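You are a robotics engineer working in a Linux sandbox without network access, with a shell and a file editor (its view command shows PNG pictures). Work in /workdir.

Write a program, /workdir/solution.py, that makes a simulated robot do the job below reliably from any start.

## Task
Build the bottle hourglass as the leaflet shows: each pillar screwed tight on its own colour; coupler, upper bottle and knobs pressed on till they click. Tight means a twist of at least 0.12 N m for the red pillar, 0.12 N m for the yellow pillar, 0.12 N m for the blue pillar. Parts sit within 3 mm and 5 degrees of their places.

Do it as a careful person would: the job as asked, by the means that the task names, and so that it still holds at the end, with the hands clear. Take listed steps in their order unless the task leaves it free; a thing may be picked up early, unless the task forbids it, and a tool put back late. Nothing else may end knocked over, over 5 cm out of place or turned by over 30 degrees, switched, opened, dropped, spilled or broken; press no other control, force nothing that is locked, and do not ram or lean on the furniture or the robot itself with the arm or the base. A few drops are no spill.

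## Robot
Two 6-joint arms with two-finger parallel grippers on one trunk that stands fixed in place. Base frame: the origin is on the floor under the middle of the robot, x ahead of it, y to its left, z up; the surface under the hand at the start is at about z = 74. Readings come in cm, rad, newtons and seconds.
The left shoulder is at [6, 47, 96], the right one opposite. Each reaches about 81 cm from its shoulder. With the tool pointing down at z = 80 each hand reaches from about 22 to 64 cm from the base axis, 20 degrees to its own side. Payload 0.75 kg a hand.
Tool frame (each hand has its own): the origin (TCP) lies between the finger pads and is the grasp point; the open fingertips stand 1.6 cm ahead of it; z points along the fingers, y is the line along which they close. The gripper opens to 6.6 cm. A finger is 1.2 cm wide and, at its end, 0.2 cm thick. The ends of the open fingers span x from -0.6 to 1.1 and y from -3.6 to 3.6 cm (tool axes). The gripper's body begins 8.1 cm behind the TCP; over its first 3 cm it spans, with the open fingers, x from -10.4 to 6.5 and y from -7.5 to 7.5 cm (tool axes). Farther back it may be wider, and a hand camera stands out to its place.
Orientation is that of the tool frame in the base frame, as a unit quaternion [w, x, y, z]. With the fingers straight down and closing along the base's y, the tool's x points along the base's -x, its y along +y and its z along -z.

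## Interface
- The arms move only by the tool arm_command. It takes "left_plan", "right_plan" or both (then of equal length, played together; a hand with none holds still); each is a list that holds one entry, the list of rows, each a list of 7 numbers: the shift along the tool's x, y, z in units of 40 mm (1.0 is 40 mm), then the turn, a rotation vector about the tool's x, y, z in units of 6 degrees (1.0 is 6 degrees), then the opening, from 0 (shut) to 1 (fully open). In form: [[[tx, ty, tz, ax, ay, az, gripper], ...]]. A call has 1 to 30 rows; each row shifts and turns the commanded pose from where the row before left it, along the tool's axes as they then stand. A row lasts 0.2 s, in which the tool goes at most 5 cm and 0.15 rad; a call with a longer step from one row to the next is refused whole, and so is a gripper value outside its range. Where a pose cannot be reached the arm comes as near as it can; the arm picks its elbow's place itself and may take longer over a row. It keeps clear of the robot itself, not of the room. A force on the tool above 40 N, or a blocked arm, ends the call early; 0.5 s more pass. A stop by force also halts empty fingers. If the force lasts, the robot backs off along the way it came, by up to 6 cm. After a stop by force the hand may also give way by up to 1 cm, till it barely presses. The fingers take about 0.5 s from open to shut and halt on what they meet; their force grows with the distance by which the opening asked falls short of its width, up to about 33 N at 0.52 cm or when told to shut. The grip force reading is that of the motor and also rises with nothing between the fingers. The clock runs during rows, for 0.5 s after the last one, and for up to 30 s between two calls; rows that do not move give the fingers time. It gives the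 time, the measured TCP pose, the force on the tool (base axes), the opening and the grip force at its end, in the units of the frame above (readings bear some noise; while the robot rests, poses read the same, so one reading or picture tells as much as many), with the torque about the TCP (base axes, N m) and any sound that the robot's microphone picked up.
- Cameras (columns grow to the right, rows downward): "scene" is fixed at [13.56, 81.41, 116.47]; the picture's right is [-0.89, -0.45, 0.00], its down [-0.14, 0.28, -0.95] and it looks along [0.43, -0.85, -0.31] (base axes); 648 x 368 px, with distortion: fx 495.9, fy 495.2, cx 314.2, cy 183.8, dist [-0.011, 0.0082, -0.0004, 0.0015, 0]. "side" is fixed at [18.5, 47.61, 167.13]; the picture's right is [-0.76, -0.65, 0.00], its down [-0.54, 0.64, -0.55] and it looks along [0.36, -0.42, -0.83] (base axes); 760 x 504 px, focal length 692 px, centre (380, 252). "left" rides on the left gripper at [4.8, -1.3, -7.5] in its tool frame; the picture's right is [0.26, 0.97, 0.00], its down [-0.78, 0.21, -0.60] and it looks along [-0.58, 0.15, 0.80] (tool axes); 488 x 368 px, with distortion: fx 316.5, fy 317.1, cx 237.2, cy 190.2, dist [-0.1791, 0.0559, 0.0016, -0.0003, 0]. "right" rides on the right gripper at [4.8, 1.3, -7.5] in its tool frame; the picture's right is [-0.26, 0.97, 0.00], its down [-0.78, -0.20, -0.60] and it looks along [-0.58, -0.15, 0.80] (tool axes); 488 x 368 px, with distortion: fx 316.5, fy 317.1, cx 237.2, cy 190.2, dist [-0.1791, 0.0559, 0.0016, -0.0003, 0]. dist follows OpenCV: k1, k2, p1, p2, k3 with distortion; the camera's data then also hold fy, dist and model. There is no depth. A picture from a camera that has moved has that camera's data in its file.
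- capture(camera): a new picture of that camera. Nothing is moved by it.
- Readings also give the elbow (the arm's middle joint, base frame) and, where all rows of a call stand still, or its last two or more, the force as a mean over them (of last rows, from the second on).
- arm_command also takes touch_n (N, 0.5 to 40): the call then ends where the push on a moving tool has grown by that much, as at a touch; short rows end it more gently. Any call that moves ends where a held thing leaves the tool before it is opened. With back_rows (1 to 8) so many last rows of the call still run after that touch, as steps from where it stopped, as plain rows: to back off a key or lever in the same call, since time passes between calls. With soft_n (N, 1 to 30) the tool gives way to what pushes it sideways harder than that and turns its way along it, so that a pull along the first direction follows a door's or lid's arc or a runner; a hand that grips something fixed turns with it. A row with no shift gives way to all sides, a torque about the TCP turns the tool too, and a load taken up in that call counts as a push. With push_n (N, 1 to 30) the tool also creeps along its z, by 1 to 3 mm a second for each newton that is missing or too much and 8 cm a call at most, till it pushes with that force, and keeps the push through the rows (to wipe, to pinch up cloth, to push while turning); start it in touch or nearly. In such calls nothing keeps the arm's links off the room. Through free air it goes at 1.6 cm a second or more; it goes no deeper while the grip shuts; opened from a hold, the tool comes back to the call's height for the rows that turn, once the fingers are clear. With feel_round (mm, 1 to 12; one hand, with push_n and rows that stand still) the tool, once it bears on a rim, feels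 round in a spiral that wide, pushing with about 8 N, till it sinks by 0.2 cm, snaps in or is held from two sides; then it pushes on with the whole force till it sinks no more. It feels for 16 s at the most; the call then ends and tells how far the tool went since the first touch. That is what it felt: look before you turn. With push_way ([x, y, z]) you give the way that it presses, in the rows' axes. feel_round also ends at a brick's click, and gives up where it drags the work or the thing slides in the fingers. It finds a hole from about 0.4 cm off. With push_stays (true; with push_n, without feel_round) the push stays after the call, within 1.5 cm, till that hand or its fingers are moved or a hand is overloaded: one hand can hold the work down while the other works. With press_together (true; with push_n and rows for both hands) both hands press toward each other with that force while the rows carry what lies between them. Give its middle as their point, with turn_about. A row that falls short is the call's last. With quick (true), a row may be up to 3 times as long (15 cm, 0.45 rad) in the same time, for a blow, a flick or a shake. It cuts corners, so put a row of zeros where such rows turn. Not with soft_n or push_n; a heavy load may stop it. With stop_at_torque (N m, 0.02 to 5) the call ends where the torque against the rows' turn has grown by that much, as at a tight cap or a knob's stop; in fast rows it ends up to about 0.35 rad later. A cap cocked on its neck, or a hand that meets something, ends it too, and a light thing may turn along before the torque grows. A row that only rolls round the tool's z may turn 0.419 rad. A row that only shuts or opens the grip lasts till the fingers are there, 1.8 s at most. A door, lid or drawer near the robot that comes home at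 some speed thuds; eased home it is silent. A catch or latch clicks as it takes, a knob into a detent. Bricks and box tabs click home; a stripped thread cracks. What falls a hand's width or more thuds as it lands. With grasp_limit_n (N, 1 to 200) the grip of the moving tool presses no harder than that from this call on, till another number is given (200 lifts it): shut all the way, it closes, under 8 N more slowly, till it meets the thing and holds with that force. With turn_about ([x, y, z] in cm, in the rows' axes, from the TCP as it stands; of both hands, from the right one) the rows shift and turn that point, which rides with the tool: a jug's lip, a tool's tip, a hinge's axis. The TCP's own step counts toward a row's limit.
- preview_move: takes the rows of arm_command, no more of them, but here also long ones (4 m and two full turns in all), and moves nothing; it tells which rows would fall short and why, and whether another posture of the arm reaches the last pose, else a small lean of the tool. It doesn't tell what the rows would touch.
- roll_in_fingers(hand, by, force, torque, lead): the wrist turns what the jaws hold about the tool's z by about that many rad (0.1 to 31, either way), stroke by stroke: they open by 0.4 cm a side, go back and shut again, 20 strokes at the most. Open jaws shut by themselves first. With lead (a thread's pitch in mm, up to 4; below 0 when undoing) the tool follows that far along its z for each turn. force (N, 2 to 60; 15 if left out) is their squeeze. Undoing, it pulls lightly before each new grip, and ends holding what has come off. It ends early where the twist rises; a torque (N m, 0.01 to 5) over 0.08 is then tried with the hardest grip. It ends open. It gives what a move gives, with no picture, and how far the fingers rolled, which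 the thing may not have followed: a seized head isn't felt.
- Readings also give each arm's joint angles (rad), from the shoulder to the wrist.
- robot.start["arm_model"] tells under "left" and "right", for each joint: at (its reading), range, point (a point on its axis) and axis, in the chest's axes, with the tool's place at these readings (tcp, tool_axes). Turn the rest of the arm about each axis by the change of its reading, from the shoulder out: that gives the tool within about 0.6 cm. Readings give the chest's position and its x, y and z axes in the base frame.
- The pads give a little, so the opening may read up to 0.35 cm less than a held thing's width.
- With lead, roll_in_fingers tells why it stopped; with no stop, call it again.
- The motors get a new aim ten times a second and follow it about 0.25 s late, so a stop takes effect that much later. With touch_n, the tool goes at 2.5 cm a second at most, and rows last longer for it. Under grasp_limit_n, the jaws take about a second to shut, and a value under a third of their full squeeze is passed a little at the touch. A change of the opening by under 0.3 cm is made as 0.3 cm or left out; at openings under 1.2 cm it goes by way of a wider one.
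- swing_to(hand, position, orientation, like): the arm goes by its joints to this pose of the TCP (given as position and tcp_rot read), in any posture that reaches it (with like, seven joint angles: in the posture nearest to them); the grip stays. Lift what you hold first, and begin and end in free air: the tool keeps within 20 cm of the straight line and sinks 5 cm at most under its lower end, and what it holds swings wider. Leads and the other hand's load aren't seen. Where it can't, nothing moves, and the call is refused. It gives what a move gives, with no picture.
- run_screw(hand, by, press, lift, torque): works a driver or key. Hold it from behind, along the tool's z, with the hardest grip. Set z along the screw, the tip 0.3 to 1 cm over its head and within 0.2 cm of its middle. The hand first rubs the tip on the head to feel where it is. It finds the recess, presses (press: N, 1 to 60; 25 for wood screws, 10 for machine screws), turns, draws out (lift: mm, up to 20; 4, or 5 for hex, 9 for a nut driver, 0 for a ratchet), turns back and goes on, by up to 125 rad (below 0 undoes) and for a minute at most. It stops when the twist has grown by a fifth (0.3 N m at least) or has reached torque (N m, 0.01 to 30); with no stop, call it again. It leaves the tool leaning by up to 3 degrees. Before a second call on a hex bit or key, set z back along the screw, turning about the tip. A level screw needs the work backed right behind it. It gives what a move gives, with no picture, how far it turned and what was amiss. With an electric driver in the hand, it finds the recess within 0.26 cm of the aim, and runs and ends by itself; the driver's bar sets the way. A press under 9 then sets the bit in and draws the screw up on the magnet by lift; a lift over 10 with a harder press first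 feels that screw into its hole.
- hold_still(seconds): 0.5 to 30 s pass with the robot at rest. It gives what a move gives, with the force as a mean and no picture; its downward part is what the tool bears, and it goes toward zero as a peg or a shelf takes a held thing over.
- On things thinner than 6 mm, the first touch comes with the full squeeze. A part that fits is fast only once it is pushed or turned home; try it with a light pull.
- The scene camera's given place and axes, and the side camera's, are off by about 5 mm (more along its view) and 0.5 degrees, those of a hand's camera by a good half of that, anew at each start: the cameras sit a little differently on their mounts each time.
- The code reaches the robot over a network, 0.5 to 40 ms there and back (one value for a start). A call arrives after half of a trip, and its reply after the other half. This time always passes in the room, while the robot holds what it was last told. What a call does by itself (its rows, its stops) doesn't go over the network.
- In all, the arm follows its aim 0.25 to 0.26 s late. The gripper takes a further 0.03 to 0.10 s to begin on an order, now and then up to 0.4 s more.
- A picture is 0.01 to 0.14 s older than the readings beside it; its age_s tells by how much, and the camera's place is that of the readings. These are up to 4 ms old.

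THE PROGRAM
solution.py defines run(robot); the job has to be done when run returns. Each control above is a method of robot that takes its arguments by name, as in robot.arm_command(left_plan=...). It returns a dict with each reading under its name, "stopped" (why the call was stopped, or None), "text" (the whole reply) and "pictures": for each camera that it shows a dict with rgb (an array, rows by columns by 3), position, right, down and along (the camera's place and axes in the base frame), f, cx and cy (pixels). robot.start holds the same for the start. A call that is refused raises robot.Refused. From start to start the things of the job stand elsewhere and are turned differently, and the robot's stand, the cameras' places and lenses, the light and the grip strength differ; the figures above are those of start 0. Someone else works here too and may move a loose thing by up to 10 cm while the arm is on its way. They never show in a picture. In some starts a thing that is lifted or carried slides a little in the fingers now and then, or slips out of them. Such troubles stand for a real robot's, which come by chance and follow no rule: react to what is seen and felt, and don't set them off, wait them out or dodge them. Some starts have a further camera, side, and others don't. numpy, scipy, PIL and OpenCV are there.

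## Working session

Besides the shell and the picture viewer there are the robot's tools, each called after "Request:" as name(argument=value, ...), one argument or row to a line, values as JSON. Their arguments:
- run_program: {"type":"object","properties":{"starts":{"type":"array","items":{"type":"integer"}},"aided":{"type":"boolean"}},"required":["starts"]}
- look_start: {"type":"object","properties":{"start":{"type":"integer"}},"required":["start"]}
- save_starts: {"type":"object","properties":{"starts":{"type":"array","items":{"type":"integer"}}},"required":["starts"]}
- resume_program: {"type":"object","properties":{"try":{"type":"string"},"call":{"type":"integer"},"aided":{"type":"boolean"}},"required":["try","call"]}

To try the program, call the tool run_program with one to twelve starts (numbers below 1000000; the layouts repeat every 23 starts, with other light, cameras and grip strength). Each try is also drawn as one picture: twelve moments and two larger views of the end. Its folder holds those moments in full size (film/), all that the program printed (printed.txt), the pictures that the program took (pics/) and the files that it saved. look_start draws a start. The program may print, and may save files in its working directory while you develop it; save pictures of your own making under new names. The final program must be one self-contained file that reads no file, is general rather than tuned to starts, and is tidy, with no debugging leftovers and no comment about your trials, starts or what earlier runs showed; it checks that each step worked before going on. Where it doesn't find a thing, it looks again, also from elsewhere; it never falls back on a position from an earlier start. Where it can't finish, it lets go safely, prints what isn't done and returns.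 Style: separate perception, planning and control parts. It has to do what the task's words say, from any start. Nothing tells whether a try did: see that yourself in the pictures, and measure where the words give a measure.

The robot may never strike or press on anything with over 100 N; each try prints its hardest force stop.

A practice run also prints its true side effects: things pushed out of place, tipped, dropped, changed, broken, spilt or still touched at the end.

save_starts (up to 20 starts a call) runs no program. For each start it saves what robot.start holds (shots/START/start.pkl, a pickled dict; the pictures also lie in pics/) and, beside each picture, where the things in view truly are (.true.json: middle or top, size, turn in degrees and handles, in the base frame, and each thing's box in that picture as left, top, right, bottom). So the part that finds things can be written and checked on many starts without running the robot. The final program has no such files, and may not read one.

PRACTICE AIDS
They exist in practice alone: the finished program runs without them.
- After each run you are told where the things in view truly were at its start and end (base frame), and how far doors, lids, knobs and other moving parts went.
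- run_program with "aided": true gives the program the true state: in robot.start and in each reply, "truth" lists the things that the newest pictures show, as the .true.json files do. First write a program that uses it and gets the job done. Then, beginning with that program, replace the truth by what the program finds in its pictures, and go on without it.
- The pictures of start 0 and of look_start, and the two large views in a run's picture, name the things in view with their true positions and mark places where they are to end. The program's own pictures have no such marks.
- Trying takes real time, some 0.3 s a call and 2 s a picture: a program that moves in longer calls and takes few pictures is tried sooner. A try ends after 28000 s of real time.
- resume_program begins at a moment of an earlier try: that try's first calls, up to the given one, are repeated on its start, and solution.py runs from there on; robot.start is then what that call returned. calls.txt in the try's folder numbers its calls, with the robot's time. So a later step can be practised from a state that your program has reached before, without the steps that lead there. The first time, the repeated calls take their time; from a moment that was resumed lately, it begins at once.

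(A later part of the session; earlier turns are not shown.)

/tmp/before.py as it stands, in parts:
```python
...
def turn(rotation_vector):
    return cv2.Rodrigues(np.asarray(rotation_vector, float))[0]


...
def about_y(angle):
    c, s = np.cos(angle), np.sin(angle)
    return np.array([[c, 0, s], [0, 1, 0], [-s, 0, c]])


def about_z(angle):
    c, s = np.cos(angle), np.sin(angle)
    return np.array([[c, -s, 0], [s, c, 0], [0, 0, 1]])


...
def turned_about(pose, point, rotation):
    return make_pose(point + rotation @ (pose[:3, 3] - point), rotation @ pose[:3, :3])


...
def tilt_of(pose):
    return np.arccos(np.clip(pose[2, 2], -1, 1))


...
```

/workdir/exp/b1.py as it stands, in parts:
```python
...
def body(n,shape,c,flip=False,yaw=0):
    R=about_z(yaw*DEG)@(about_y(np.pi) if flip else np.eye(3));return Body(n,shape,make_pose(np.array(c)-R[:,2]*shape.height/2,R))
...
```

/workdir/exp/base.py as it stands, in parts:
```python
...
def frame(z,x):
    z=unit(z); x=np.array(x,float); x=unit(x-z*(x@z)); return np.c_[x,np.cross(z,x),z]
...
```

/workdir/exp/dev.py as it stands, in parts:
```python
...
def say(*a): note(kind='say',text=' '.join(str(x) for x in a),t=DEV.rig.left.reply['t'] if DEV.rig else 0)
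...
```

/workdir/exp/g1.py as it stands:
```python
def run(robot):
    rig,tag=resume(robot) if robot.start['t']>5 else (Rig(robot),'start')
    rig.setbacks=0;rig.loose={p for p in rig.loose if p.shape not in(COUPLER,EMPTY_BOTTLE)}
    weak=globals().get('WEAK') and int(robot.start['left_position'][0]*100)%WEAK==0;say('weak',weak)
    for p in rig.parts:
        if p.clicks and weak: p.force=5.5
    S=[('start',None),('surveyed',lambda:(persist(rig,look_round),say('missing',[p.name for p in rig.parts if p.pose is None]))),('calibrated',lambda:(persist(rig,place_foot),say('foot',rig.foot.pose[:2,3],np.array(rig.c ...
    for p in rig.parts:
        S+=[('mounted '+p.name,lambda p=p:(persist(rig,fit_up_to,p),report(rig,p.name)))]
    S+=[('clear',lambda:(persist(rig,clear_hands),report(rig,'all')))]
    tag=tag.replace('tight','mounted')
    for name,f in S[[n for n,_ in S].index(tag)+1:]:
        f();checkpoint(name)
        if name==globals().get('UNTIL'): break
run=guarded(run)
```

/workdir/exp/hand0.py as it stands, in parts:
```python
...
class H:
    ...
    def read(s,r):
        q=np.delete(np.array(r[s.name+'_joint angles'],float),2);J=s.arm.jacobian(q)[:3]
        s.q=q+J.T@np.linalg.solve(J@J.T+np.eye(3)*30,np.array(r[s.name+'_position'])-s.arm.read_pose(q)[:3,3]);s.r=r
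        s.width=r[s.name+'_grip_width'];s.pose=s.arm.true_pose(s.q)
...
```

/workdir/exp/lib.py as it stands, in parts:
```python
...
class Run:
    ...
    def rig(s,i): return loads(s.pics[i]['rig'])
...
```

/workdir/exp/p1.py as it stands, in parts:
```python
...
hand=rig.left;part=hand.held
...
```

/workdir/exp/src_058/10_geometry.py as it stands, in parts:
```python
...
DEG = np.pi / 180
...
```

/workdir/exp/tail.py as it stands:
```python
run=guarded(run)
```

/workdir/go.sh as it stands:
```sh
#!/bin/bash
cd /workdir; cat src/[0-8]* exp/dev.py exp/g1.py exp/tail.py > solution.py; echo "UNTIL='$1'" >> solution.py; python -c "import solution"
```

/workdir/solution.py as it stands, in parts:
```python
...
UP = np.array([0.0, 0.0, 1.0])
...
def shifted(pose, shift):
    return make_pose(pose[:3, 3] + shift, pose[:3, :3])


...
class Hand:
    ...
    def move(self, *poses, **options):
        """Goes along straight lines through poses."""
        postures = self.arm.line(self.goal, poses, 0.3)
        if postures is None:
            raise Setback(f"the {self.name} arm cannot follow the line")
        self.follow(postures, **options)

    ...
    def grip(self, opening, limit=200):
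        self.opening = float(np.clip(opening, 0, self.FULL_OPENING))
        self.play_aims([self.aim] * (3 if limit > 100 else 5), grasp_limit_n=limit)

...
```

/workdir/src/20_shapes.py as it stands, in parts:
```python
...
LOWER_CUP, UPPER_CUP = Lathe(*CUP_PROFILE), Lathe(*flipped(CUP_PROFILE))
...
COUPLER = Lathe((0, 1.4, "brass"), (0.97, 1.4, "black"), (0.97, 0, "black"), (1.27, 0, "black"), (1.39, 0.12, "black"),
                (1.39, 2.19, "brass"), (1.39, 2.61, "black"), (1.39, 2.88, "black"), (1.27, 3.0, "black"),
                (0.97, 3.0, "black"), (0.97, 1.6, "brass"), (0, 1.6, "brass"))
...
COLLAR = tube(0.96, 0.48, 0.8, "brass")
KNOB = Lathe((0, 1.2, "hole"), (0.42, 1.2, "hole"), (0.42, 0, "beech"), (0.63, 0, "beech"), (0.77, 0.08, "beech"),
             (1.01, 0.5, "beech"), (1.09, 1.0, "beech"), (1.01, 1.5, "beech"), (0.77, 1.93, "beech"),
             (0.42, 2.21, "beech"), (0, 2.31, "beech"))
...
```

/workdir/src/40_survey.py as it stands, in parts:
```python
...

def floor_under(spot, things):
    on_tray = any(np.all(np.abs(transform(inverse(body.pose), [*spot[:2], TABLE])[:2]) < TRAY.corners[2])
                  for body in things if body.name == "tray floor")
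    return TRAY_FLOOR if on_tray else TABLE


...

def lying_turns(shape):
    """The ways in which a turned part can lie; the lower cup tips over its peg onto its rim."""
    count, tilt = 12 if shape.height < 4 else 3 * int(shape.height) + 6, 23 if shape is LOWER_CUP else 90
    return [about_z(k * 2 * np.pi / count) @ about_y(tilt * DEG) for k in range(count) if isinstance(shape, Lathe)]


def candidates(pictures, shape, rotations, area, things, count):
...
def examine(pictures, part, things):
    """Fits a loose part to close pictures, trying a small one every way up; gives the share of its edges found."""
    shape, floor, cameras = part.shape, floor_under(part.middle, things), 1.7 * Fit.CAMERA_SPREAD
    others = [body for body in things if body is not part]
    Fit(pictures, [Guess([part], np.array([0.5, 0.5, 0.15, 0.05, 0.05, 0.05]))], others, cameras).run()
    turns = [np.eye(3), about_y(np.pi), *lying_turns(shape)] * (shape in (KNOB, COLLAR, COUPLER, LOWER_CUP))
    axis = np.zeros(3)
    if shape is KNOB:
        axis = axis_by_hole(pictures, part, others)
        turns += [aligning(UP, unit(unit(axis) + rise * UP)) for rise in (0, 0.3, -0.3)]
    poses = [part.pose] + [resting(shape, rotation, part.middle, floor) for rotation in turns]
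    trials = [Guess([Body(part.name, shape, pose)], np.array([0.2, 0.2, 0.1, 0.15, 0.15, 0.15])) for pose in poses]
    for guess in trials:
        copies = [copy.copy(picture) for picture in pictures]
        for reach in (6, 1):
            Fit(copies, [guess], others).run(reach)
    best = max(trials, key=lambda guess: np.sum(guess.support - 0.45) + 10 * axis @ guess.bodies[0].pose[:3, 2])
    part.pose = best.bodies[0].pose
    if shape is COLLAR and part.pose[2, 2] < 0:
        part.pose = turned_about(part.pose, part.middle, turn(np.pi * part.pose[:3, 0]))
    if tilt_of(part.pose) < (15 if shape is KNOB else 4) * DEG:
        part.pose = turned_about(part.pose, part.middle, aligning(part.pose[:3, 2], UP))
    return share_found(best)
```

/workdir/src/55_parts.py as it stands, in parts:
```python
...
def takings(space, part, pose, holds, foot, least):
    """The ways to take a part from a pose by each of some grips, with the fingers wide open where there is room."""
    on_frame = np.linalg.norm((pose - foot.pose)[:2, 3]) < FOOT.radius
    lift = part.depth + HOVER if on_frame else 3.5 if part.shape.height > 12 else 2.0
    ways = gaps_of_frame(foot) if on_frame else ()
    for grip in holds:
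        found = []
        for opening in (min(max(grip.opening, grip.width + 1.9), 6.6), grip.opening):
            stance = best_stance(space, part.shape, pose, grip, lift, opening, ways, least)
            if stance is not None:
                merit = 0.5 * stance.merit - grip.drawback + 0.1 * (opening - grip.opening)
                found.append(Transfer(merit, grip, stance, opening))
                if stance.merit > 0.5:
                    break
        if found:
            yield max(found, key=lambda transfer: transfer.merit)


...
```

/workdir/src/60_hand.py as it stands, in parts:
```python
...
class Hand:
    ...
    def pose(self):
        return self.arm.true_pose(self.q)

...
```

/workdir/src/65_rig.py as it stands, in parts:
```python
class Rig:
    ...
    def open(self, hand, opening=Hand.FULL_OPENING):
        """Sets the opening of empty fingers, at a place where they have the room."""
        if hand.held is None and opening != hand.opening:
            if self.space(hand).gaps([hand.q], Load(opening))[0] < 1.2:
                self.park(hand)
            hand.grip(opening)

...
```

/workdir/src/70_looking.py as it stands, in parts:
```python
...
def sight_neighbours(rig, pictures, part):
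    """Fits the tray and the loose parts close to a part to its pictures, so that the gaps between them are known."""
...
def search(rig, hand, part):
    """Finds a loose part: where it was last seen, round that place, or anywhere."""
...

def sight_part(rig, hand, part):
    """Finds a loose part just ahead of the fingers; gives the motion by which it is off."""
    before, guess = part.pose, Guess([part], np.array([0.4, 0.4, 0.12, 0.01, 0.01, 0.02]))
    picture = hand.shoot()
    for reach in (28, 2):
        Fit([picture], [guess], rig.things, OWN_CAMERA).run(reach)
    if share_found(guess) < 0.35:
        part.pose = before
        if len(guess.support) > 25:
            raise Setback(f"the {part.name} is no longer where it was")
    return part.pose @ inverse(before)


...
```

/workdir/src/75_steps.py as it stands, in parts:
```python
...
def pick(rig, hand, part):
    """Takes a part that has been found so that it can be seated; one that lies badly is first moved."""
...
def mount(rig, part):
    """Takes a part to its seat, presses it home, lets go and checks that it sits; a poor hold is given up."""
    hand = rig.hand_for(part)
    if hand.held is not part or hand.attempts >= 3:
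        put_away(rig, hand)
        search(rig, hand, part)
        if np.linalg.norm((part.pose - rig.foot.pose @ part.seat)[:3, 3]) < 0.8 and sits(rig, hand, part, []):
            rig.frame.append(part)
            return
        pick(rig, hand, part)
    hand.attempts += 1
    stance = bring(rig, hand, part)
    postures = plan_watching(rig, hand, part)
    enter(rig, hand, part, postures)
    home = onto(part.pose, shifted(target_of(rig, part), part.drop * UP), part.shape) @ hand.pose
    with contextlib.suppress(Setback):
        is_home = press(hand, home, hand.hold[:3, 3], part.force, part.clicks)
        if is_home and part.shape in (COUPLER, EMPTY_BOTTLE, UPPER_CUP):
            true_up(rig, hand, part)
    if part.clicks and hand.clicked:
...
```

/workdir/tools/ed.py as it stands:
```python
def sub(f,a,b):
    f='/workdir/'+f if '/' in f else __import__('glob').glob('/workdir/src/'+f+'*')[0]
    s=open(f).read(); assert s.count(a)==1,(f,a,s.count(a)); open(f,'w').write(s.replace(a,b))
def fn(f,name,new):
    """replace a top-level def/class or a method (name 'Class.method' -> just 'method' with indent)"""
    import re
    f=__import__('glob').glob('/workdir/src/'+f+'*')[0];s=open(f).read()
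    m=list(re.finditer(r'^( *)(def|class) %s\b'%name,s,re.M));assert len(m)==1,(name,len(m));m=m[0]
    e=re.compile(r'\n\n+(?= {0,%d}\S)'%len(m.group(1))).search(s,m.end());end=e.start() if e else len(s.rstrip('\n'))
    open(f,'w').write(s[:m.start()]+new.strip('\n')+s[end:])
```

View /workdir/v/a.png

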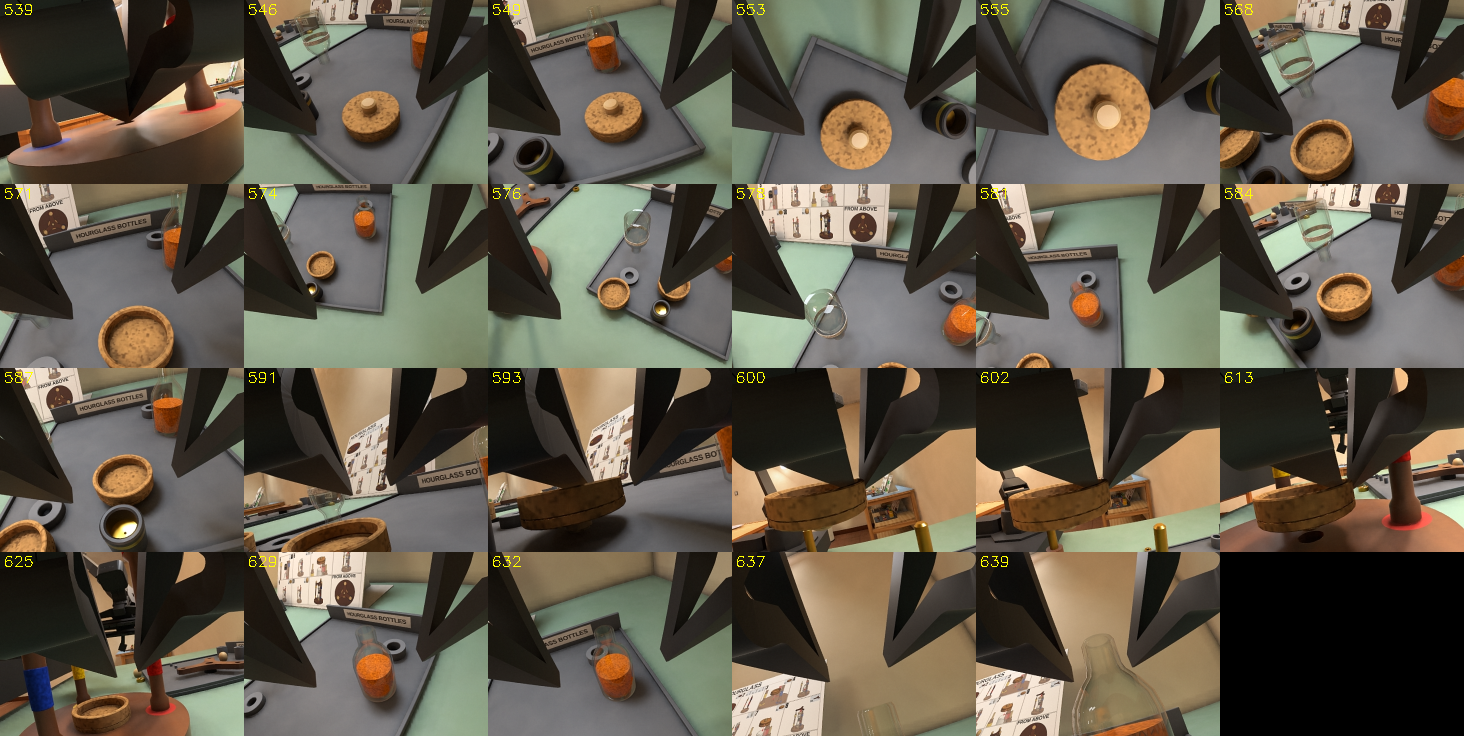

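```bash
cd /workdir; python - <<'E'
exec(open('/workdir/tools/ed.py').read())
fn('40','lying_turns','''def lying_turns(shape):
    """The ways in which a turned part can lie; a cup also tips over its peg onto its rim."""
    count = 12 if shape.height < 4 else 3 * int(shape.height) + 6
    tilts = {LOWER_CUP: (23, 90), UPPER_CUP: (157, 90)}.get(shape, (90,)) if isinstance(shape, Lathe) else ()
    return [about_z(k * 2 * np.pi / count) @ about_y(tilt * DEG) for tilt in tilts for k in range(count)]
''')
sub('40','''def floor_under(spot, things):''','''def upturned(body):
    return turned_about(body.pose, body.middle, turn(np.pi * body.pose[:3, 0]))


def floor_under(spot, things):''')
sub('40','''part.pose = turned_about(part.pose, part.middle, turn(np.pi * part.pose[:3, 0]))''','''part.pose = upturned(part)''')
sub('40','''(shape in (KNOB, COLLAR, COUPLER, LOWER_CUP))''','''(isinstance(shape, Lathe) and shape.height < 4)''')
sub('70','''def sight_part(rig, hand, part):''','''def choose_cup(rig, hand, cup):
    """The cups are alike, so they change roles if the one found for the foot lies peg up."""
    other = next(part for part in rig.parts if part.shape is UPPER_CUP)
    if tilt_of(cup.pose) > 2 and other.pose is not None:
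        cup.pose, other.pose = other.pose, upturned(cup)
        search(rig, hand, cup)


def sight_part(rig, hand, part):''')
sub('75','''            rig.frame.append(part)
            return
        pick(rig, hand, part)''','''            rig.frame.append(part)
            return
        if part.shape is LOWER_CUP:
            choose_cup(rig, hand, part)
        pick(rig, hand, part)''')
sub('70','''    if found:
        sight_neighbours(rig, pictures, part)''','''    say('examined', part.name, found, part.middle, round(tilt_of(part.pose) / DEG))
    if found:
        sight_neighbours(rig, pictures, part)''')
E
cat tools/ed.py; cat exp/m5.py; sed -n 90,130p exp/dev.py
```

```text
def sub(f,a,b):
    f='/workdir/'+f if '/' in f else __import__('glob').glob('/workdir/src/'+f+'*')[0]
    s=open(f).read(); assert s.count(a)==1,(f,a,s.count(a)); open(f,'w').write(s.replace(a,b))
def fn(f,name,new):
    """replace a top-level def/class or a method (name 'Class.method' -> just 'method' with indent)"""
    import re
    f=__import__('glob').glob('/workdir/src/'+f+'*')[0];s=open(f).read()
    m=list(re.finditer(r'^( *)(def|class) %s\b'%name,s,re.M));assert len(m)==1,(name,len(m));m=m[0]
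    e=re.compile(r'\n\n+(?= {0,%d}\S)'%len(m.group(1))).search(s,m.end());end=e.start() if e else len(s.rstrip('\n'))
    open(f,'w').write(s[:m.start()]+new.strip('\n')+s[end:])
# survey regression on recorded runs
import os; os.environ['OMP_NUM_THREADS']='1'; os.environ['OPENBLAS_NUM_THREADS']='1'
exec(open('/workdir/exp/lib.py').read())
cv2.setNumThreads(1)
from multiprocessing import Pool
def job(d):
    R=Run(os.path.basename(d));t=[e for e in R.log if e['kind']=='state' and e['tag']=='surveyed'][0]['t'];S=R.state('surveyed')
    hs=[p['h'][0] for p in R.pics if p['t']<=t];k=''.join(hs).index('rl')+1
    T=true_bodies(truth0(R.start%23),align(R,S));out=[]
    for h in S.hands:
        P=[R.pic(i) for i in range(k,len(hs)) if hs[i]==h.name[0]][:9];side=h.arm.side
        parts=[p for p in S.parts if p.side==side]
        for p in parts: p.pose=None
        S.trays=[b for b in S.trays if b.pose[1,3]*side<0];F=find_tray(P,side,S.things);S.trays+=F
        pil=[b for b in T if b.shape in PILLARS.values()]
        if side>0: out.append('sock %s'%np.array([min(np.linalg.norm((b.middle-f.middle)[:2]) for f in F) for b in pil]))
        find_parts(P,parts,[(31,71),sorted((2*side,50*side))],S.things);low=1
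        for p in parts:
            if p.pose is None: out.append(p.name+' MISSING');continue
            e=min([np.linalg.norm(b.middle-p.middle) for b in T if b.shape is p.shape or {b.shape,p.shape}=={LOWER_CUP,UPPER_CUP}] or [99]);ev=settle(P,Body('',p.shape,p.pose),[b for b in S.things if b is not p],[.1,.1,.1,.01,.01,.01])
            if e>1.3: out.append('%s WRONG %.1f (%.2f)'%(p.name,e,ev))
            elif ev<0.57: out.append('%s %.2f'%(p.name[:5],ev))
    return R.name,out
if __name__=='__main__':
    with Pool(2) as P:
        for n,o in P.imap(job,sorted(glob.glob('/workdir/runs/'+sys.argv[1]))): print(n,*o,flush=True)
    o={}
    for f in glob.glob(f'/workdir/shots/{s}/pics/*.true.json'):
        for t in json.load(open(f))['things']: o[t['name'],tuple(t['centre'])]=t
    return list(o.values())
def alignment(rig,start):
    f=tr(truth0(start%23),'foot');p=rig.calibration.places[0];d=wrapped(p[2]-(f[2]+90)*DEG)
    return make_pose([*p[:2],0],about_z(0.5*d))@make_pose([-f[0][0],-f[0][1],0])
def guarded(f):
    def run(robot):
        try: f(robot)
        except Exception as e:
            tb=traceback.format_exc();say('EXC',tb[-420:].replace('\n',' / '))
        say('cpu',time.process_time());checkpoint('end')
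    return run
def restore_at(robot,run):
    rig=restore(robot,run)
    for e in read_log(run):
        if 'r' in e and e['r']['t']<=robot.start['t']+0.05: h=getattr(rig,e['h']);h.aim,h.goal=e['qc'],e['goal']
    return rig
def report(rig,tag):
    t=DEV.robot.capture(camera='scene').get('truth') or [];note(kind='capture')
    f=tr(t,'foot');say('TRUTH',tag,f,[(x['name'][:8],(np.array(x['centre'])-f[0]).round(2).tolist(),x['tilt'])+(x['yaw']-f[2],)*('pillar' in x['name']) for x in t if f and np.linalg.norm(np.array(x['centre'])[:2]-f[0][:2])<8 and 'foot' not in x['name'] and (tag=='all' or any(w in x['name'] for w in tag.split()[:2] if len(w)>2))])
def resume(robot):
    import glob
    DEV.robot=robot;C=[]
    for d in sorted(glob.glob('/workdir/runs/*'))[::-1]:
        if not os.path.exists(d+'/log.pkl') or int(os.path.basename(d)[:3])<28: continue
        try: L=read_log(os.path.basename(d))
        except Exception: continue
        for e in L:
            if e['kind']=='state' and abs(e['t']-robot.start['t'])<2.5 and e['tag']!='end':
                rig=loads(e['rig']);C.append((max(np.abs(np.delete(robot.start[h.name+'_joint angles'],2)-h.q).max() for h in rig.hands),len(C),d,e['tag'],rig))
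        if C and min(C)[0]<0.004: break
    miss,_,d,tag,rig=min(C);DEV.rig=rig;print('resumed',d,tag,round(miss,4));assert miss<0.05
    for h in rig.hands: h.take_readings(robot.start)
    for h in rig.hands:
        if h.play.terms.shape[1]==4: o=h.play;h.play=JointPlay(h.arm);h.play.terms[:,:4]=o.terms;h.play.covariance[:,:4,:4]=o.covariance
    for old,new in zip(rig.parts,leaflet(rig.foot)):
        for k in ('grips','depth','force','clicks','lean','drop','handles')+('seat',)*(old not in rig.frame): setattr(old,k,getattr(new,k))
    return rig,tag
Hand.attempts=0
```

```bash
cd /workdir; python - <<'E'
s=open('exp/m5.py').read()
s=s.replace("            if e>1.3:","            if e<1.3 and min([np.linalg.norm(b.middle-p.middle) for b in T if b.shape is p.shape] or [99])>1.3: out.append(p.name+' SWAPPED %.2f t%.0f'%(ev,tilt_of(p.pose)/DEG))\n            if e>1.3:")
s=s.replace("        if side>0: out.append","        if 0: out.append")
open('exp/m5.py','w').write(s)
E
time python exp/m5.py '06[01]*'
```

```text
060_start693
060_start694 lower cup WRONG 5.0 (0.79) sand bottle WRONG 5.0 (0.73) coupler WRONG 5.1 (0.71) empty bottle WRONG 4.8 (0.77) upper cup WRONG 5.1 (0.82)
060_start697
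060_start698 knob  0.57
060_start699
060_start700
060_start702 coupl 0.48
060_start705
060_start706
060_start707
060_start709
060_start711
061_start920
061_start921
061_start922
061_start924
061_start925 sand  0.55
061_start926
061_start931
061_start933 sand  0.56
061_start934
061_start937
061_start938
061_start940
real	5m31.163s
user	10m30.195s
sys	0m1.231s
```

```bash
cd /workdir; python - <<'E'
exec(open('/workdir/tools/ed.py').read())
sub('70','''    if tilt_of(cup.pose) > 2 and other.pose is not None:''','''    if tilt_of(cup.pose) > 2:''')
s=open('exp/g1.py').read()
s=s.replace("    S=[('start',None)","    if globals().get('INJECT'): inject(rig,robot)\n    S=[('start',None)")
s='''def inject(rig,robot):
    G=globals();rng=np.random.default_rng(int(robot.start['left_position'][0]*100)+int(robot.start['right_position'][2]*100)*7)
    drops={rig.parts[rng.choice(g)] for g in INJECT};mode=rng.integers(SWAPS) if SWAPS else 9
    say('INJECT',[p.name for p in drops],mode)
    b0,l0=bring,look_round
    def bring2(rig,hand,part):
        if part in drops:
            drops.remove(part)
            with contextlib.suppress(Setback): hand.move(shifted(hand.pose,rng.uniform(2,14)*UP))
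            say('DROP',part.name,hand.pose[:3,3]);hand.grip(hand.width+1.5);hand.grip(0)
        return b0(rig,hand,part)
    def look2(rig):
        l0(rig)
        if mode<2: a,b=rig.parts[3],rig.parts[7];a.pose,b.pose=b.pose,a.pose
    G['bring'],G['look_round']=bring2,look2
    if mode==1: G['choose_cup']=lambda *a:None
'''+s
open('exp/g1.py','w').write(s)
E
./go.sh ''; echo "INJECT=[[0,1,2,3,3],[4,5,6,7,7,8],[9,10,11,12,13,14]];SWAPS=6" >> solution.py; python -c "import solution"
```

```text
(no output)
```

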